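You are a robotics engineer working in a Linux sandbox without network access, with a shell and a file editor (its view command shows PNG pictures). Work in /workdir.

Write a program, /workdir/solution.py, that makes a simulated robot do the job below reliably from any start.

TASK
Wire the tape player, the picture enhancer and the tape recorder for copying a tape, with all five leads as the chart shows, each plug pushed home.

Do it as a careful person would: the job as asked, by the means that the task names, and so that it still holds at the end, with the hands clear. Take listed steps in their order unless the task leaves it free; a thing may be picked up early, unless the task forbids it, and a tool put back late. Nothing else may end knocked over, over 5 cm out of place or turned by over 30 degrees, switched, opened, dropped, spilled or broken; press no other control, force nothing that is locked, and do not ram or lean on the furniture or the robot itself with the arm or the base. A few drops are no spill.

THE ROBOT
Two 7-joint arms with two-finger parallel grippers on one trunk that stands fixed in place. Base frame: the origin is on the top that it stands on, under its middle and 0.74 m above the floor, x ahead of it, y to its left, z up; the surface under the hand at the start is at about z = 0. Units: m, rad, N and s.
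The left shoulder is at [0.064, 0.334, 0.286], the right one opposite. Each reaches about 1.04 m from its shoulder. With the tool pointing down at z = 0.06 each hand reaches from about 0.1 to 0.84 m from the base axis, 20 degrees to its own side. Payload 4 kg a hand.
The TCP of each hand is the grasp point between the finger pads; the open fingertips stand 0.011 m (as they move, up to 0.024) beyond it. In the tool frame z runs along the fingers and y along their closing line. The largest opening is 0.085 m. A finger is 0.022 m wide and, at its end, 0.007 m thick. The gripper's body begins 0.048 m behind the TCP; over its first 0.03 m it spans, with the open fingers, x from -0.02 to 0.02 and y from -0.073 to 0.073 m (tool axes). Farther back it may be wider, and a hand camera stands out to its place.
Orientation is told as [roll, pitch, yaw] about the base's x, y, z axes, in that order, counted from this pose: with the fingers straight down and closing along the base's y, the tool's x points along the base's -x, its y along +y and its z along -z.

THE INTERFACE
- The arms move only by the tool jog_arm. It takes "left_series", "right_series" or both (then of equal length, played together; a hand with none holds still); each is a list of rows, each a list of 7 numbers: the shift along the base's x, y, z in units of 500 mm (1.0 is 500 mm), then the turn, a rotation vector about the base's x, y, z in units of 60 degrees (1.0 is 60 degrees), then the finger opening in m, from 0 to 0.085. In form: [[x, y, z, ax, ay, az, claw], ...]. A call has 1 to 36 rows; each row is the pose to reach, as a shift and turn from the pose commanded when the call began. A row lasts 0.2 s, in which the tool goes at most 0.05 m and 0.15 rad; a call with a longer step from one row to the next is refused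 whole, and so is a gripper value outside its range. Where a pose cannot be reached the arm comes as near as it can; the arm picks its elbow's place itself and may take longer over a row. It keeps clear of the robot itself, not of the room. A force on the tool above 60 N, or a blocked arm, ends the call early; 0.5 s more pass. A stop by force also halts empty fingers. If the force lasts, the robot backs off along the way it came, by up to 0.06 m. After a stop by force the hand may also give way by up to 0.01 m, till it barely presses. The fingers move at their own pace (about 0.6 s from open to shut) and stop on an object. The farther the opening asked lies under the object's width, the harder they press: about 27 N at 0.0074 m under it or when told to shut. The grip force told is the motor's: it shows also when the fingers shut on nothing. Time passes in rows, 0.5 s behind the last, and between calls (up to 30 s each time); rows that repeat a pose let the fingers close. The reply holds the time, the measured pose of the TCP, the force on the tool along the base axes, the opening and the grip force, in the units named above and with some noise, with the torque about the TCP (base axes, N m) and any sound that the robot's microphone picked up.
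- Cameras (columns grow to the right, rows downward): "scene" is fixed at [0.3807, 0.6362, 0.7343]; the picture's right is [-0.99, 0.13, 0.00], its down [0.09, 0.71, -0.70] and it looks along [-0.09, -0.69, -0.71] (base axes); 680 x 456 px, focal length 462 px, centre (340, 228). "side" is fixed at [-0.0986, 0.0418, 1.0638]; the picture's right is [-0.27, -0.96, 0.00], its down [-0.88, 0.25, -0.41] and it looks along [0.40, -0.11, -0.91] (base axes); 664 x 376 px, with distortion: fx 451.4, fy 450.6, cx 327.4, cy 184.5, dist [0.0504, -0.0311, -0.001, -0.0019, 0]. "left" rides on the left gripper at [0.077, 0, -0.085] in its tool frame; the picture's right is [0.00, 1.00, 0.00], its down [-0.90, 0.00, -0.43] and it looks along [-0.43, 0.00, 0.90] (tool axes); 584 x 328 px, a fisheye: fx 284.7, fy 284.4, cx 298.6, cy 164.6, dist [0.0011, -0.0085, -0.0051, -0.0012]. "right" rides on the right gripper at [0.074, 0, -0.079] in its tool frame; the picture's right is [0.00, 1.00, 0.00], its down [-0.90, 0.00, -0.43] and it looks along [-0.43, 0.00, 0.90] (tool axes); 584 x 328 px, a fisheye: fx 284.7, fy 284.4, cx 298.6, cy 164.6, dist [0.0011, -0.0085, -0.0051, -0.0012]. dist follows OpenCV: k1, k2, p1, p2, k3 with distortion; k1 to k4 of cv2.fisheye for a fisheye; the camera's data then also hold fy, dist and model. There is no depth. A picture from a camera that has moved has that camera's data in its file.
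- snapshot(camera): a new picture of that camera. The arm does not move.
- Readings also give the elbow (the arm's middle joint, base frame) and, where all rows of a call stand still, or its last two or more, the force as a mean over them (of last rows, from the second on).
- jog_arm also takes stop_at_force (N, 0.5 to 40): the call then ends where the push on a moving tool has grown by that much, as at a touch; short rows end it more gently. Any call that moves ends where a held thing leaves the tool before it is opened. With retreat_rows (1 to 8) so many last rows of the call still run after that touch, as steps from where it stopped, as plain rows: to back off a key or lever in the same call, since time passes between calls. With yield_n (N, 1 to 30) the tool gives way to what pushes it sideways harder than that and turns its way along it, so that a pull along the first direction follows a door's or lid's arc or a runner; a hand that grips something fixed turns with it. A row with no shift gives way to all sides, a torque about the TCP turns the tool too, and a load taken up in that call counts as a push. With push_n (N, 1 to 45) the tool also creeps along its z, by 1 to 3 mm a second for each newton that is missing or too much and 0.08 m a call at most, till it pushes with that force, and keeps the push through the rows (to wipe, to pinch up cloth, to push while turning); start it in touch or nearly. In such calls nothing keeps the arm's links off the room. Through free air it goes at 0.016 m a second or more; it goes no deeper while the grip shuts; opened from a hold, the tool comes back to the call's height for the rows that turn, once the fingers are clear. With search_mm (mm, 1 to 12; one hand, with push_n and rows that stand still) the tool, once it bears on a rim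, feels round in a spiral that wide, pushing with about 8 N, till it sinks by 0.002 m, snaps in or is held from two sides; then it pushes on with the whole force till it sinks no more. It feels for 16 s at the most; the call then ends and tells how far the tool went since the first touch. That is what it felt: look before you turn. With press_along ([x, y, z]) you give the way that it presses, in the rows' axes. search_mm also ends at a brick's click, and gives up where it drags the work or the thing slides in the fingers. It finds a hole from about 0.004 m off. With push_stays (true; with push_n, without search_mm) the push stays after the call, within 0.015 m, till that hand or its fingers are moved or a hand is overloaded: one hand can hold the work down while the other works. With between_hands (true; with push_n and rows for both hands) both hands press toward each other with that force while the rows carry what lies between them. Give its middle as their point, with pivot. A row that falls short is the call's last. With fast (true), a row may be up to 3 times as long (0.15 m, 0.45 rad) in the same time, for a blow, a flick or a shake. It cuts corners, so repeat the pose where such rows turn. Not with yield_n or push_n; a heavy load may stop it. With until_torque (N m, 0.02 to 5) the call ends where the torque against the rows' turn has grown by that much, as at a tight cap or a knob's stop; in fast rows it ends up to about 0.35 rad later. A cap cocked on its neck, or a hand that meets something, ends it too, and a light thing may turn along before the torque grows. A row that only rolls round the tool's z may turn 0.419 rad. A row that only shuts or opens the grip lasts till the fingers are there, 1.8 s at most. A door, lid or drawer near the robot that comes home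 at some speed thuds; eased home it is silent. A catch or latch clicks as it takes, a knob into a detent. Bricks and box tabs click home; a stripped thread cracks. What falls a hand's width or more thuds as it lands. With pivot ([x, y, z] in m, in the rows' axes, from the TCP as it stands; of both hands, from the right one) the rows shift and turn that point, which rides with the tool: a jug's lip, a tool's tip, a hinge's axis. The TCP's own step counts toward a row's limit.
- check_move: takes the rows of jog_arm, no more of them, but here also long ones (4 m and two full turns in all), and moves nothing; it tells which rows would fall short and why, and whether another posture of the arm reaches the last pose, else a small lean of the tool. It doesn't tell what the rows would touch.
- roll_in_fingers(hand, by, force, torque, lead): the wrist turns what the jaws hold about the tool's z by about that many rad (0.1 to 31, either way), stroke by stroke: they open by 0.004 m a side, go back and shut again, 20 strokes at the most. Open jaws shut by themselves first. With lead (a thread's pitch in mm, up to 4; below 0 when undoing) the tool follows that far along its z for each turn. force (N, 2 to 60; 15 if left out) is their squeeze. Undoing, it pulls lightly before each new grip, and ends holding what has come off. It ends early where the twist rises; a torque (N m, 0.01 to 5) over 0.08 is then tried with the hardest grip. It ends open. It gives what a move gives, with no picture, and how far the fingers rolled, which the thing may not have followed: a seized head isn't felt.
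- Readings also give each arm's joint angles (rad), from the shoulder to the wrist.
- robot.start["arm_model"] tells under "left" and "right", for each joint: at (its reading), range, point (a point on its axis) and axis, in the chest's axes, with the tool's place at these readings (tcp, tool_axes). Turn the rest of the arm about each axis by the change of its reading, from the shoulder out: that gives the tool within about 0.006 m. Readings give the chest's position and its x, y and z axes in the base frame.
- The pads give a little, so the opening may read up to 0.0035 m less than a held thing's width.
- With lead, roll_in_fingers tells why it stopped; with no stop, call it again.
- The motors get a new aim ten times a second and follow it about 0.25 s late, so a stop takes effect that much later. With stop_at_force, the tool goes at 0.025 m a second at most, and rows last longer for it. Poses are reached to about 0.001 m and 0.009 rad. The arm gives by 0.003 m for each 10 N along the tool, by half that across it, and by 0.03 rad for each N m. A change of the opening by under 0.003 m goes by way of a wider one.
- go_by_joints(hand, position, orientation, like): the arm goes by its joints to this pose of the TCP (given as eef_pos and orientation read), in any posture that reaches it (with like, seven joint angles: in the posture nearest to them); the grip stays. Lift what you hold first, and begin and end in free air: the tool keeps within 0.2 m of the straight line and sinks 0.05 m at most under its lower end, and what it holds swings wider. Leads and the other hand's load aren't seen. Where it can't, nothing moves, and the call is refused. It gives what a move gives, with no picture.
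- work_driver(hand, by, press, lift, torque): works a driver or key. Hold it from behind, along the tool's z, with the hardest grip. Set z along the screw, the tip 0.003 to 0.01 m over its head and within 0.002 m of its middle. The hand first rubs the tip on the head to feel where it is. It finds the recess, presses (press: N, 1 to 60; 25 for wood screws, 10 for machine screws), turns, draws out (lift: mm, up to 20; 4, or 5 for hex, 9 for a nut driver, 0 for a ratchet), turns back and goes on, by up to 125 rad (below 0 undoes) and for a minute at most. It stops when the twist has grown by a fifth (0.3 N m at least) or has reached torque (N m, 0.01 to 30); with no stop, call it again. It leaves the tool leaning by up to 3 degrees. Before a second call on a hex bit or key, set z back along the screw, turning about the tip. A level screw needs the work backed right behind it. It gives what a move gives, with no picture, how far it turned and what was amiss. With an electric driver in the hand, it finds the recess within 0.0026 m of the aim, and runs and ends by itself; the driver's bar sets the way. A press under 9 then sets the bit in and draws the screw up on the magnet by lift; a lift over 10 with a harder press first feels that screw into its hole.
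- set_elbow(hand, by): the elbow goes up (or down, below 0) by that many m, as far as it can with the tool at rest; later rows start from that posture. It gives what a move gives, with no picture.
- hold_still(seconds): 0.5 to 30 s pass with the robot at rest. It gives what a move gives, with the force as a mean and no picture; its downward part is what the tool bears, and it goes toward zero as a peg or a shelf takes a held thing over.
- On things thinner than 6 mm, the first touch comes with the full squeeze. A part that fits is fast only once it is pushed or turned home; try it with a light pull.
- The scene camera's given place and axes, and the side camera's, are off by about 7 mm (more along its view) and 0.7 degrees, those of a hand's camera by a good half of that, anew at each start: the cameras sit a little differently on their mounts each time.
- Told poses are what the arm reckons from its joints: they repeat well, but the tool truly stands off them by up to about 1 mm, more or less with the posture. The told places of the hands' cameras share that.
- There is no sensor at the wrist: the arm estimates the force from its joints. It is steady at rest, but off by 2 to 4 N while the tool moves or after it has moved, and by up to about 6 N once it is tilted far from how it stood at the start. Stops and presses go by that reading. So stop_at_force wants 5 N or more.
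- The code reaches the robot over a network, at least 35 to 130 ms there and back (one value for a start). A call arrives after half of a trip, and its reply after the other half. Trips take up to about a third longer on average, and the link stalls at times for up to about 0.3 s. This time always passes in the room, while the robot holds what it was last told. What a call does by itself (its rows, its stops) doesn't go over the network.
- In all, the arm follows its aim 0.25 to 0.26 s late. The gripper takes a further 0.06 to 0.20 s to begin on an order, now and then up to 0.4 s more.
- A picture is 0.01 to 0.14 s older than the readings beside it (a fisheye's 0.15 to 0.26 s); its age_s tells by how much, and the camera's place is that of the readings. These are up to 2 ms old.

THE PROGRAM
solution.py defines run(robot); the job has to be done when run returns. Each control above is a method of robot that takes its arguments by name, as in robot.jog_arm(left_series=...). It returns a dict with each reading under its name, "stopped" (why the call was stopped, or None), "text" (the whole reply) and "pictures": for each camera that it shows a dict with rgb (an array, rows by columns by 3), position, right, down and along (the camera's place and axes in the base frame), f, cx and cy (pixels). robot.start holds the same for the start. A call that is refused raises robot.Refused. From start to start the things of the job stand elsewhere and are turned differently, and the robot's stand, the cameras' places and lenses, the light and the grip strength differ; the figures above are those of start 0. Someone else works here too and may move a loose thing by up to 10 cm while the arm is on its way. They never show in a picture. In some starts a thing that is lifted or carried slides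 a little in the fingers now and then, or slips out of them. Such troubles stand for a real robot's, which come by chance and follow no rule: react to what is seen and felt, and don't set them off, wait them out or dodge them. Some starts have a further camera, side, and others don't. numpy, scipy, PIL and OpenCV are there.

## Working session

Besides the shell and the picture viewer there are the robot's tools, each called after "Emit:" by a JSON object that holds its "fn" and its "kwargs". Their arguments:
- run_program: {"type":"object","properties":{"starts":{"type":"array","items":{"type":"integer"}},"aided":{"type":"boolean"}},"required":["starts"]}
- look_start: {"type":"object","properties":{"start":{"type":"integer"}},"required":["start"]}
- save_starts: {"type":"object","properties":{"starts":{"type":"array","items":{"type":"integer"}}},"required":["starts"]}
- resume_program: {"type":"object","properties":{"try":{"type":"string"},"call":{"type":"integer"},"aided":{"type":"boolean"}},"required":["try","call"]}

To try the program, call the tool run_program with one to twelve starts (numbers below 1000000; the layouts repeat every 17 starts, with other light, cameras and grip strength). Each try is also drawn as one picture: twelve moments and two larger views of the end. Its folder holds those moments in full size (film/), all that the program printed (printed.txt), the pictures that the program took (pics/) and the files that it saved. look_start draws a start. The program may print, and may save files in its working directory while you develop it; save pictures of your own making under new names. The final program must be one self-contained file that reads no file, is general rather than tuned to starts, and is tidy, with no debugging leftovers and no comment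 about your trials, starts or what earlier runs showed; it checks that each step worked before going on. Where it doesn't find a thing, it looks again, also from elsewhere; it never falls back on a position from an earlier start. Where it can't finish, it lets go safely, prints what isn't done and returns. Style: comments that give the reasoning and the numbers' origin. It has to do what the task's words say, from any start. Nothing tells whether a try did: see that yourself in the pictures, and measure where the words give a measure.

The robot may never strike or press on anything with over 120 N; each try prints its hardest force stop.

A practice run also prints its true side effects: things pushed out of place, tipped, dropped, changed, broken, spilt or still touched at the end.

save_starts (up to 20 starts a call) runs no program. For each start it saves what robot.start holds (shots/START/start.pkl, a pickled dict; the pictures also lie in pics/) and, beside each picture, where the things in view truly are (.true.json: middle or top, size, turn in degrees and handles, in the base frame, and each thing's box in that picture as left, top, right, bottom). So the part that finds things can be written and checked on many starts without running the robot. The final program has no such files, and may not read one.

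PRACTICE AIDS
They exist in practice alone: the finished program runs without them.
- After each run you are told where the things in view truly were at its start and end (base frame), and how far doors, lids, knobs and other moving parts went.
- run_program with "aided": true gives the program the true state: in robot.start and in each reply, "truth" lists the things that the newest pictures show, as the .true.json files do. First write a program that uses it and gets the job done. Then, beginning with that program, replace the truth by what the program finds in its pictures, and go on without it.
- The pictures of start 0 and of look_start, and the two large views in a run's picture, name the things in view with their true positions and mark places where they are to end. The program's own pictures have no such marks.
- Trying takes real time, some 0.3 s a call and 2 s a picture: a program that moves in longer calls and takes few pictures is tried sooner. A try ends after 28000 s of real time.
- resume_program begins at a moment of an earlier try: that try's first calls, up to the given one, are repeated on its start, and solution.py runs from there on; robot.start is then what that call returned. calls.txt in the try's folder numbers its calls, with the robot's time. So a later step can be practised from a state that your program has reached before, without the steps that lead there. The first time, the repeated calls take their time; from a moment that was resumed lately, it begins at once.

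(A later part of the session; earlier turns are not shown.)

Emit:
{"fn": "run_program", "kwargs": {"starts": [510,511,512,513,514,515,516,517,518,519,520,521]}}

```text
start 510: the program ran to its end; ended at 1288 s after 509 calls; force stops 0; side effects: none; picture: runs/049_start510/film.png
truly, at the start (base frame, m): yellow lead middle [0.276, 0.15, 0.002]; yellow plug middle [0.28, 0.322, 0.007], turned 2.0 degrees; yellow plug middle [0.271, -0.022, 0.007], turned 3.0 degrees; green lead middle [0.322, -0.346, 0.002]; green plug middle [0.272, -0.182, 0.007], turned -169.0 degrees; green plug middle [0.374, -0.51, 0.007], turned 22.0 degrees; white lead middle [0.183, -0.064, 0.002]; white plug middle [0.169, 0.26, 0.006], turned -180.0 degrees; white plug middle [0.196, -0.389, 0.006], turned -7.0 degrees; red lead middle [0.197, -0.066, 0.003]; red plug middle [0.224, 0.264, 0.007], turned 58.0 degrees; red plug middle [0.165, -0.395, 0.007], turned -7.0 degrees; blue lead middle [0.15, -0.168, 0.003]; blue plug middle [0.09, 0.23, 0.006], turned 8.0 degrees; blue plug middle [0.203, -0.567, 0.006], turned -173.0 degrees; wiring chart middle [0.578, -0.094, 0.186], turned -88.0 degrees
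truly, at the end (base frame, m): yellow lead middle [0.337, -0.031, 0.164]; yellow plug middle [0.36, 0.034, 0.089], turned -114.0 degrees; yellow plug middle [0.357, -0.083, 0.074], turned 81.0 degrees; green lead middle [0.384, -0.218, 0.138]; green plug middle [0.358, -0.143, 0.074], turned 90.0 degrees; green plug middle [0.37, -0.288, 0.089], turned -73.0 degrees; white lead middle [0.325, -0.1, 0.069]; white plug middle [0.355, 0.134, 0.089], turned -44.0 degrees; white plug middle [0.383, -0.337, 0.089], turned -73.0 degrees; red lead middle [0.334, -0.181, 0.093]; red plug middle [0.357, 0.084, 0.089], turned -117.0 degrees; red plug middle [0.396, -0.385, 0.089], turned -43.0 degrees; blue lead middle [0.332, -0.137, 0.095]; blue plug middle [0.352, 0.184, 0.087], turned 79.0 degrees; blue plug middle [0.409, -0.434, 0.087], turned 76.0 degrees
Setback: the fingers came down on something.
Setback: the fingers came down on something.
Setback: the arm has no room for that move.
All ten plugs are home.

start 511: the program ran to its end; ended at 713 s after 292 calls; force stops 0; side effects: none; picture: runs/049_start511/film.png
truly, at the start (base frame, m): yellow lead middle [0.269, 0.042, 0.002]; yellow plug middle [0.292, 0.213, 0.007], turned 167.0 degrees; yellow plug middle [0.246, -0.128, 0.007], turned -6.0 degrees; green lead middle [0.293, -0.271, 0.002]; green plug middle [0.301, -0.099, 0.007], turned 3.0 degrees; green plug middle [0.285, -0.442, 0.007], turned 1.0 degrees; white lead middle [0.297, 0.014, 0.002]; white plug middle [0.333, 0.343, 0.006], turned 174.0 degrees; white plug middle [0.252, -0.315, 0.006], turned -7.0 degrees; red lead middle [0.212, -0.041, 0.002]; red plug middle [0.24, 0.29, 0.007], turned 0.0 degrees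; red plug middle [0.153, -0.365, 0.007], turned -20.0 degrees; blue lead middle [0.237, -0.061, 0.002]; blue plug middle [0.288, 0.34, 0.007], turned 5.0 degrees; blue plug middle [0.186, -0.461, 0.006], turned -10.0 degrees; tape recorder middle [0.462, -0.285, 0.038], turned -90.0 degrees
truly, at the end (base frame, m): yellow lead middle [0.396, 0.008, 0.171]; yellow plug middle [0.413, 0.077, 0.089], turned -99.0 degrees; yellow plug middle [0.395, -0.037, 0.074], turned -126.0 degrees; green lead middle [0.392, -0.148, 0.171]; green plug middle [0.397, -0.097, 0.074], turned 115.0 degrees; green plug middle [0.409, -0.211, 0.089], turned -72.0 degrees; white lead middle [0.384, -0.018, 0.112]; white plug middle [0.403, 0.177, 0.089], turned -104.0 degrees; white plug middle [0.409, -0.26, 0.089], turned 48.0 degrees; red lead middle [0.357, -0.08, 0.076]; red plug middle [0.408, 0.127, 0.089], turned -119.0 degrees; red plug middle [0.409, -0.31, 0.089], turned -150.0 degrees; blue lead middle [0.351, -0.065, 0.074]; blue plug middle [0.398, 0.226, 0.087], turned -106.0 degrees; blue plug middle [0.409, -0.36, 0.087], turned -134.0 degrees
All ten plugs are home.

start 512: the program ran to its end; ended at 900 s after 353 calls; force stops 0; side effects: none; picture: runs/049_start512/film.png
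truly, at the start (base frame, m): yellow lead middle [0.29, 0.216, 0.002]; yellow plug middle [0.273, 0.387, 0.007], turned 9.0 degrees; yellow plug middle [0.306, 0.045, 0.007], turned 10.0 degrees; green lead middle [0.267, -0.177, 0.002]; green plug middle [0.256, -0.005, 0.007], turned 9.0 degrees; green plug middle [0.277, -0.348, 0.007], turned 7.0 degrees; white lead middle [0.202, 0.007, 0.002]; white plug middle [0.198, 0.339, 0.007], turned 8.0 degrees; white plug middle [0.205, -0.324, 0.006], turned 2.0 degrees; red lead middle [0.227, 0.082, 0.002]; red plug middle [0.215, 0.414, 0.007], turned 5.0 degrees; red plug middle [0.239, -0.249, 0.007], turned 10.0 degrees; blue lead middle [0.157, 0.026, 0.002]; blue plug middle [0.144, 0.43, 0.007], turned 10.0 degrees; blue plug middle [0.17, -0.378, 0.006], turned 3.0 degrees; tape player middle [0.411, 0.255, 0.038], turned -86.0 degrees
truly, at the end (base frame, m): yellow lead middle [0.408, 0.103, 0.166]; yellow plug middle [0.397, 0.18, 0.089], turned 28.0 degrees; yellow plug middle [0.384, 0.061, 0.074], turned -165.0 degrees; green lead middle [0.345, -0.069, 0.158]; green plug middle [0.386, 0.001, 0.075], turned 143.0 degrees; green plug middle [0.369, -0.121, 0.089], turned -61.0 degrees; white lead middle [0.337, 0.046, 0.076]; white plug middle [0.394, 0.279, 0.089], turned -13.0 degrees; white plug middle [0.37, -0.171, 0.089], turned -55.0 degrees; red lead middle [0.335, 0.016, 0.087]; red plug middle [0.395, 0.229, 0.089], turned -120.0 degrees; red plug middle [0.372, -0.221, 0.089], turned -148.0 degrees; blue lead middle [0.338, 0.022, 0.071]; blue plug middle [0.392, 0.329, 0.087], turned -86.0 degrees; blue plug middle [0.373, -0.271, 0.087], turned -40.0 degrees
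Setback: the arm has no room for that move.
All ten plugs are home.

start 513: the program ran to its end; ended at 738 s after 347 calls; force stops 0; side effects: none; picture: runs/049_start513/film.png
truly, at the start (base frame, m): yellow lead middle [0.404, 0.018, 0.031]; yellow plug middle [0.348, 0.167, 0.007], turned -167.0 degrees; yellow plug middle [0.527, -0.07, 0.067], turned 73.0 degrees; green lead middle [0.408, -0.378, 0.002]; green plug middle [0.39, -0.209, 0.007], turned 4.0 degrees; green plug middle [0.451, -0.543, 0.006], turned 19.0 degrees; white lead middle [0.315, -0.038, 0.002]; white plug middle [0.298, 0.293, 0.007], turned 11.0 degrees; white plug middle [0.335, -0.369, 0.006], turned 5.0 degrees; red lead middle [0.254, -0.216, 0.002]; red plug middle [0.195, 0.11, 0.007], turned 12.0 degrees; red plug middle [0.313, -0.542, 0.007], turned 18.0 degrees; blue lead middle [0.365, -0.258, 0.004]; blue plug middle [0.322, 0.11, 0.008], turned -76.0 degrees; blue plug middle [0.36, -0.656, 0.007], turned 6.0 degrees; tape player middle [0.511, 0.102, 0.038], turned -91.0 degrees
truly, at the end (base frame, m): yellow lead middle [0.422, -0.016, 0.098]; yellow plug middle [0.456, 0.028, 0.089], turned -130.0 degrees; yellow plug middle [0.465, -0.085, 0.074], turned -170.0 degrees; green lead middle [0.444, -0.213, 0.17]; green plug middle [0.465, -0.145, 0.074], turned 172.0 degrees; green plug middle [0.447, -0.28, 0.089], turned -113.0 degrees; white lead middle [0.411, -0.097, 0.074]; white plug middle [0.458, 0.127, 0.089], turned -108.0 degrees; white plug middle [0.455, -0.33, 0.089], turned -89.0 degrees; red lead middle [0.405, -0.148, 0.086]; red plug middle [0.457, 0.077, 0.089], turned -120.0 degrees; red plug middle [0.463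, -0.379, 0.089], turned -114.0 degrees; blue lead middle [0.414, -0.135, 0.078]; blue plug middle [0.459, 0.177, 0.087], turned -73.0 degrees; blue plug middle [0.471, -0.428, 0.087], turned -166.0 degrees
All ten plugs are home.

start 514: the program ran to its end; ended at 773 s after 342 calls; force stops 0; side effects: none; picture: runs/049_start514/film.png
truly, at the start (base frame, m): yellow lead middle [0.375, 0.257, 0.002]; yellow plug middle [0.374, 0.428, 0.007], turned 4.0 degrees; yellow plug middle [0.376, 0.085, 0.007], turned 5.0 degrees; green lead middle [0.338, -0.253, 0.002]; green plug middle [0.354, -0.082, 0.007], turned 1.0 degrees; green plug middle [0.322, -0.423, 0.007], turned 1.0 degrees; white lead middle [0.308, 0.075, 0.003]; white plug middle [0.311, 0.404, 0.006], turned 2.0 degrees; white plug middle [0.232, -0.242, 0.007], turned 152.0 degrees; red lead middle [0.313, -0.016, 0.003]; red plug middle [0.295, 0.312, 0.006], turned 5.0 degrees; red plug middle [0.352, -0.342, 0.007], turned -151.0 degrees; blue lead middle [0.235, 0.015, 0.002]; blue plug middle [0.211, 0.418, 0.007], turned 12.0 degrees; blue plug middle [0.259, -0.389, 0.006], turned 5.0 degrees; tape player middle [0.499, 0.231, 0.038], turned -88.0 degrees
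truly, at the end (base frame, m): yellow lead middle [0.448, 0.078, 0.167]; yellow plug middle [0.449, 0.154, 0.089], turned -101.0 degrees; yellow plug middle [0.478, 0.02, 0.074], turned 76.0 degrees; green lead middle [0.453, -0.106, 0.095]; green plug middle [0.483, -0.04, 0.074], turned 63.0 degrees; green plug middle [0.47, -0.161, 0.089], turned -71.0 degrees; white lead middle [0.428, 0.022, 0.079]; white plug middle [0.445, 0.254, 0.089], turned -89.0 degrees; white plug middle [0.471, -0.211, 0.089], turned -80.0 degrees; red lead middle [0.416, -0.021, 0.08]; red plug middle [0.447, 0.205, 0.09], turned 175.0 degrees; red plug middle [0.472, -0.261, 0.089], turned -28.0 degrees; blue lead middle [0.416, -0.006, 0.071]; blue plug middle [0.443, 0.304, 0.087], turned -98.0 degrees; blue plug middle [0.473, -0.311, 0.087], turned -115.0 degrees
All ten plugs are home.

start 515: the program ran to its end; ended at 910 s after 383 calls; force stops 0; side effects: none; picture: runs/049_start515/film.png
truly, at the start (base frame, m): yellow lead middle [0.35, 0.235, 0.002]; yellow plug middle [0.339, 0.407, 0.007], turned 7.0 degrees; yellow plug middle [0.362, 0.064, 0.007], turned 12.0 degrees; green lead middle [0.298, -0.154, 0.007]; green plug middle [0.382, -0.014, 0.006], turned 141.0 degrees; green plug middle [0.314, -0.309, 0.006], turned 27.0 degrees; white lead middle [0.341, 0.084, 0.007]; white plug middle [0.299, 0.387, 0.006], turned -2.0 degrees; white plug middle [0.256, -0.189, 0.008], turned -89.0 degrees; red lead middle [0.315, -0.13, 0.002]; red plug middle [0.283, 0.2, 0.006], turned 4.0 degrees; red plug middle [0.348, -0.459, 0.007], turned 10.0 degrees; blue lead middle [0.24, -0.088, 0.002]; blue plug middle [0.276, 0.315,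 0.007], turned 3.0 degrees; blue plug middle [0.203, -0.49, 0.006], turned -4.0 degrees; tape player middle [0.507, 0.206, 0.038], turned -92.0 degrees
truly, at the end (base frame, m): yellow lead middle [0.409, 0.079, 0.114]; yellow plug middle [0.45, 0.133, 0.09], turned -102.0 degrees; yellow plug middle [0.455, 0.009, 0.074], turned -170.0 degrees; green lead middle [0.431, -0.118, 0.087]; green plug middle [0.456, -0.051, 0.074], turned -54.0 degrees; green plug middle [0.455, -0.171, 0.089], turned 25.0 degrees; white lead middle [0.407, 0.01, 0.091]; white plug middle [0.454, 0.233, 0.089], turned -138.0 degrees; white plug middle [0.453, -0.22, 0.091], turned -95.0 degrees; red lead middle [0.502, -0.072, 0.106]; red plug middle [0.453, 0.182, 0.091], turned -97.0 degrees; red plug middle [0.452, -0.27, 0.089], turned 8.0 degrees; blue lead middle [0.397, -0.023, 0.069]; blue plug middle [0.456, 0.283, 0.087], turned -114.0 degrees; blue plug middle [0.451, -0.321, 0.087], turned -66.0 degrees
Setback: the fingers came down on something.
Setback: the fingers are 2.3 mm apart, which is no proper hold.
All ten plugs are home.

start 516: the program ran to its end; ended at 704 s after 297 calls; force stops 0; side effects: none; picture: runs/049_start516/film.png
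truly, at the start (base frame, m): yellow lead middle [0.385, 0.194, 0.002]; yellow plug middle [0.426, 0.361, 0.007], turned -10.0 degrees; yellow plug middle [0.344, 0.027, 0.007], turned -9.0 degrees; green lead middle [0.385, -0.302, 0.002]; green plug middle [0.379, -0.13, 0.007], turned 7.0 degrees; green plug middle [0.391, -0.473, 0.007], turned 6.0 degrees; white lead middle [0.332, -0.123, 0.002]; white plug middle [0.35, 0.207, 0.006], turned 168.0 degrees; white plug middle [0.333, -0.455, 0.006], turned 1.0 degrees; red lead middle [0.295, -0.034, 0.002]; red plug middle [0.331, 0.295, 0.007], turned -6.0 degrees; red plug middle [0.259, -0.364, 0.007], turned 2.0 degrees; blue lead middle [0.216, -0.195, 0.002]; blue plug middle [0.211, 0.209, 0.007], turned 9.0 degrees; blue plug middle [0.221, -0.599, 0.006], turned 2.0 degrees; tape recorder middle [0.51, -0.288, 0.038], turned -92.0 degrees
truly, at the end (base frame, m): yellow lead middle [0.457, 0.047, 0.111]; yellow plug middle [0.456, 0.078, 0.089], turned 18.0 degrees; yellow plug middle [0.458, -0.041, 0.074], turned 24.0 degrees; green lead middle [0.453, -0.152, 0.172]; green plug middle [0.456, -0.101, 0.074], turned 10.0 degrees; green plug middle [0.46, -0.212, 0.09], turned -64.0 degrees; white lead middle [0.426, -0.063, 0.093]; white plug middle [0.461, 0.178, 0.089], turned 154.0 degrees; white plug middle [0.457, -0.262, 0.089], turned -152.0 degrees; red lead middle [0.409, -0.084, 0.076]; red plug middle [0.458, 0.128, 0.089], turned -100.0 degrees; red plug middle [0.456, -0.311, 0.089], turned -163.0 degrees; blue lead middle [0.396, -0.071, 0.071]; blue plug middle [0.463, 0.228, 0.087], turned -118.0 degrees; blue plug middle [0.453, -0.361, 0.087], turned -81.0 degrees
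All ten plugs are home.

start 517: the program ran to its end; ended at 823 s after 376 calls; force stops 0; side effects: none; picture: runs/049_start517/film.png
truly, at the start (base frame, m): yellow lead middle [0.334, 0.212, 0.007]; yellow plug middle [0.368, 0.381, 0.006], turned -13.0 degrees; yellow plug middle [0.287, 0.048, 0.006], turned 162.0 degrees; green lead middle [0.382, -0.22, 0.002]; green plug middle [0.353, -0.051, 0.007], turned 15.0 degrees; green plug middle [0.41, -0.39, 0.007], turned 14.0 degrees; white lead middle [0.319, 0.029, 0.003]; white plug middle [0.305, 0.358, 0.006], turned -3.0 degrees; white plug middle [0.311, -0.298, 0.006], turned 169.0 degrees; red lead middle [0.315, -0.067, 0.002]; red plug middle [0.38, 0.257, 0.007], turned -13.0 degrees; red plug middle [0.278, -0.395, 0.007], turned 1.0 degrees; blue lead middle [0.218, 0.126, 0.002]; blue plug middle [0.19, 0.53, 0.007], turned 12.0 degrees; blue plug middle [0.246, -0.277, 0.006], turned 5.0 degrees; tape recorder middle [0.494, -0.186, 0.038], turned -88.0 degrees
truly, at the end (base frame, m): yellow lead middle [0.466, 0.109, 0.168]; yellow plug middle [0.474, 0.181, 0.089], turned 51.0 degrees; yellow plug middle [0.438, 0.066, 0.074], turned 140.0 degrees; green lead middle [0.407, -0.08, 0.127]; green plug middle [0.443, 0.006, 0.074], turned 152.0 degrees; green plug middle [0.438, -0.113, 0.089], turned -58.0 degrees; white lead middle [0.392, 0.052, 0.108]; white plug middle [0.471, 0.281, 0.089], turned -73.0 degrees; white plug middle [0.44, -0.162, 0.09], turned -58.0 degrees; red lead middle [0.411, 0.011, 0.077]; red plug middle [0.472, 0.231, 0.089], turned -103.0 degrees; red plug middle [0.442, -0.213, 0.089], turned -103.0 degrees; blue lead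 middle [0.398, 0.045, 0.073]; blue plug middle [0.47, 0.331, 0.087], turned -103.0 degrees; blue plug middle [0.444, -0.263, 0.087], turned -174.0 degrees
Setback: the plug is not where it was measured.
All ten plugs are home.

start 518: the program ran to its end; ended at 838 s after 351 calls; force stops 0; side effects: none; picture: runs/049_start518/film.png
truly, at the start (base frame, m): yellow lead middle [0.365, 0.202, 0.002]; yellow plug middle [0.363, 0.373, 0.007], turned 13.0 degrees; yellow plug middle [0.367, 0.03, 0.007], turned 2.0 degrees; green lead middle [0.397, -0.167, 0.002]; green plug middle [0.41, 0.005, 0.007], turned 1.0 degrees; green plug middle [0.383, -0.338, 0.007], turned -1.0 degrees; white lead middle [0.311, -0.016, 0.002]; white plug middle [0.323, 0.313, 0.007], turned 113.0 degrees; white plug middle [0.301, -0.347, 0.007], turned 0.0 degrees; red lead middle [0.349, -0.092, 0.003]; red plug middle [0.274, 0.222, 0.006], turned 29.0 degrees; red plug middle [0.378, -0.421, 0.006], turned -175.0 degrees; blue lead middle [0.247, -0.119, 0.002]; blue plug middle [0.239, 0.285, 0.007], turned 9.0 degrees; blue plug middle [0.255, -0.523, 0.006], turned 2.0 degrees; tape player middle [0.503, 0.208, 0.038], turned -84.0 degrees
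truly, at the end (base frame, m): yellow lead middle [0.46, 0.093, 0.107]; yellow plug middle [0.458, 0.129, 0.089], turned 7.0 degrees; yellow plug middle [0.484, 0.016, 0.074], turned 21.0 degrees; green lead middle [0.435, -0.115, 0.145]; green plug middle [0.486, -0.044, 0.075], turned 147.0 degrees; green plug middle [0.465, -0.161, 0.089], turned -54.0 degrees; white lead middle [0.407, 0.002, 0.075]; white plug middle [0.448, 0.228, 0.089], turned -46.0 degrees; white plug middle [0.464, -0.211, 0.089], turned -59.0 degrees; red lead middle [0.417, -0.049, 0.079]; red plug middle [0.453, 0.178, 0.089], turned -109.0 degrees; red plug middle [0.464, -0.261, 0.09], turned -174.0 degrees; blue lead middle [0.404, -0.02, 0.073]; blue plug middle [0.443, 0.278, 0.087], turned -125.0 degrees; blue plug middle [0.463, -0.311, 0.087], turned -111.0 degrees
All ten plugs are home.

start 519: the program ran to its end; ended at 727 s after 314 calls; force stops 0; side effects: none; picture: runs/049_start519/film.png
truly, at the start (base frame, m): yellow lead middle [0.36, 0.13, 0.002]; yellow plug middle [0.394, 0.295, 0.007], turned -21.0 degrees; yellow plug middle [0.357, -0.041, 0.007], turned 3.0 degrees; green lead middle [0.326, -0.28, 0.003]; green plug middle [0.352, -0.113, 0.007], turned -82.0 degrees; green plug middle [0.34, -0.449, 0.007], turned 130.0 degrees; white lead middle [0.34, 0.072, 0.002]; white plug middle [0.342, 0.403, 0.007], turned -2.0 degrees; white plug middle [0.341, -0.26, 0.006], turned 1.0 degrees; red lead middle [0.289, -0.004, 0.002]; red plug middle [0.303, 0.327, 0.007], turned 0.0 degrees; red plug middle [0.275, -0.336, 0.007], turned 4.0 degrees; blue lead middle [0.215, -0.087, 0.002]; blue plug middle [0.227, 0.317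, 0.007], turned 7.0 degrees; blue plug middle [0.202, -0.491, 0.006], turned -1.0 degrees; tape player middle [0.498, 0.175, 0.038], turned -92.0 degrees
truly, at the end (base frame, m): yellow lead middle [0.425, 0.032, 0.168]; yellow plug middle [0.443, 0.101, 0.089], turned -95.0 degrees; yellow plug middle [0.437, -0.03, 0.075], turned 82.0 degrees; green lead middle [0.451, -0.154, 0.17]; green plug middle [0.443, -0.09, 0.075], turned 86.0 degrees; green plug middle [0.465, -0.225, 0.089], turned -81.0 degrees; white lead middle [0.408, -0.029, 0.093]; white plug middle [0.446, 0.201, 0.089], turned -109.0 degrees; white plug middle [0.465, -0.275, 0.089], turned 156.0 degrees; red lead middle [0.409, -0.082, 0.092]; red plug middle [0.444, 0.151, 0.089], turned -107.0 degrees; red plug middle [0.465, -0.325, 0.089], turned 169.0 degrees; blue lead middle [0.414, -0.064, 0.07]; blue plug middle [0.447, 0.251, 0.087], turned -107.0 degrees; blue plug middle [0.465, -0.375, 0.087], turned -100.0 degrees
All ten plugs are home.

start 520: the program ran to its end; ended at 757 s after 319 calls; force stops 0; side effects: none; picture: runs/049_start520/film.png
truly, at the start (base frame, m): yellow lead middle [0.37, 0.25, 0.002]; yellow plug middle [0.37, 0.422, 0.007], turned 3.0 degrees; yellow plug middle [0.37, 0.078, 0.007], turned 4.0 degrees; green lead middle [0.361, -0.157, 0.002]; green plug middle [0.342, 0.014, 0.007], turned 18.0 degrees; green plug middle [0.375, -0.328, 0.007], turned 7.0 degrees; white lead middle [0.339, 0.124, 0.002]; white plug middle [0.285, 0.451, 0.007], turned -172.0 degrees; white plug middle [0.397, -0.203, 0.007], turned 8.0 degrees; red lead middle [0.247, 0.029, 0.002]; red plug middle [0.193, 0.356, 0.007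], turned 12.0 degrees; red plug middle [0.3, -0.299, 0.007], turned 17.0 degrees; blue lead middle [0.309, -0.078, 0.002]; blue plug middle [0.295, 0.326, 0.007], turned 10.0 degrees; blue plug middle [0.323, -0.481, 0.006], turned 3.0 degrees; tape recorder middle [0.52, -0.202, 0.038], turned -89.0 degrees
truly, at the end (base frame, m): yellow lead middle [0.468, 0.124, 0.167]; yellow plug middle [0.446, 0.201, 0.089], turned -22.0 degrees; yellow plug middle [0.46, 0.066, 0.074], turned -91.0 degrees; green lead middle [0.458, -0.058, 0.169]; green plug middle [0.456, 0.006, 0.075], turned 59.0 degrees; green plug middle [0.483, -0.129, 0.089], turned -58.0 degrees; white lead middle [0.424, 0.063, 0.089]; white plug middle [0.459, 0.3, 0.089], turned -76.0 degrees; white plug middle [0.484, -0.178, 0.089], turned -80.0 degrees; red lead middle [0.426, 0.011, 0.08]; red plug middle [0.452, 0.25, 0.089], turned -96.0 degrees; red plug middle [0.486, -0.228, 0.089], turned -86.0 degrees; blue lead middle [0.426, 0.034, 0.071]; blue plug middle [0.466, 0.349, 0.087], turned -116.0 degrees; blue plug middle [0.487, -0.278, 0.087], turned -59.0 degrees
All ten plugs are home.

start 521: the program ran to its end; ended at 637 s after 275 calls; force stops 0; side effects: none; picture: runs/049_start521/film.png
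truly, at the start (base frame, m): yellow lead middle [0.371, 0.212, 0.002]; yellow plug middle [0.363, 0.383, 0.007], turned 6.0 degrees; yellow plug middle [0.38, 0.04, 0.007], turned 8.0 degrees; green lead middle [0.346, -0.175, 0.002]; green plug middle [0.338, -0.004, 0.007], turned 9.0 degrees; green plug middle [0.355, -0.347, 0.007], turned 7.0 degrees; white lead middle [0.309, 0.059, 0.002]; white plug middle [0.292, 0.39, 0.007], turned 17.0 degrees; white plug middle [0.325, -0.272, 0.006], turned 4.0 degrees; red lead middle [0.219, 0.01, 0.002]; red plug middle [0.164, 0.336, 0.007], turned 13.0 degrees; red plug middle [0.282, -0.315, 0.007], turned 6.0 degrees; blue lead middle [0.252, -0.109, 0.003]; blue plug middle [0.21, 0.275, 0.006], turned 31.0 degrees; blue plug middle [0.202, -0.503, 0.006], turned 176.0 degrees; tape recorder middle [0.488, -0.252, 0.038], turned -90.0 degrees
truly, at the end (base frame, m): yellow lead middle [0.449, 0.072, 0.168]; yellow plug middle [0.46, 0.151, 0.089], turned -104.0 degrees; yellow plug middle [0.465, 0.015, 0.074], turned 80.0 degrees; green lead middle [0.431, -0.109, 0.167]; green plug middle [0.465, -0.045, 0.074], turned 107.0 degrees; green plug middle [0.435, -0.177, 0.089], turned -70.0 degrees; white lead middle [0.419, 0.012, 0.076]; white plug middle [0.459, 0.25, 0.089], turned -91.0 degrees; white plug middle [0.435, -0.227, 0.089], turned -72.0 degrees; red lead middle [0.411, -0.028, 0.08]; red plug middle [0.459, 0.201, 0.089], turned -83.0 degrees; red plug middle [0.436, -0.277, 0.089], turned 172.0 degrees; blue lead middle [0.408, -0.019, 0.073]; blue plug middle [0.459, 0.3, 0.087], turned -106.0 degrees; blue plug middle [0.436, -0.327, 0.087], turned -113.0 degrees
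All ten plugs are home.
```

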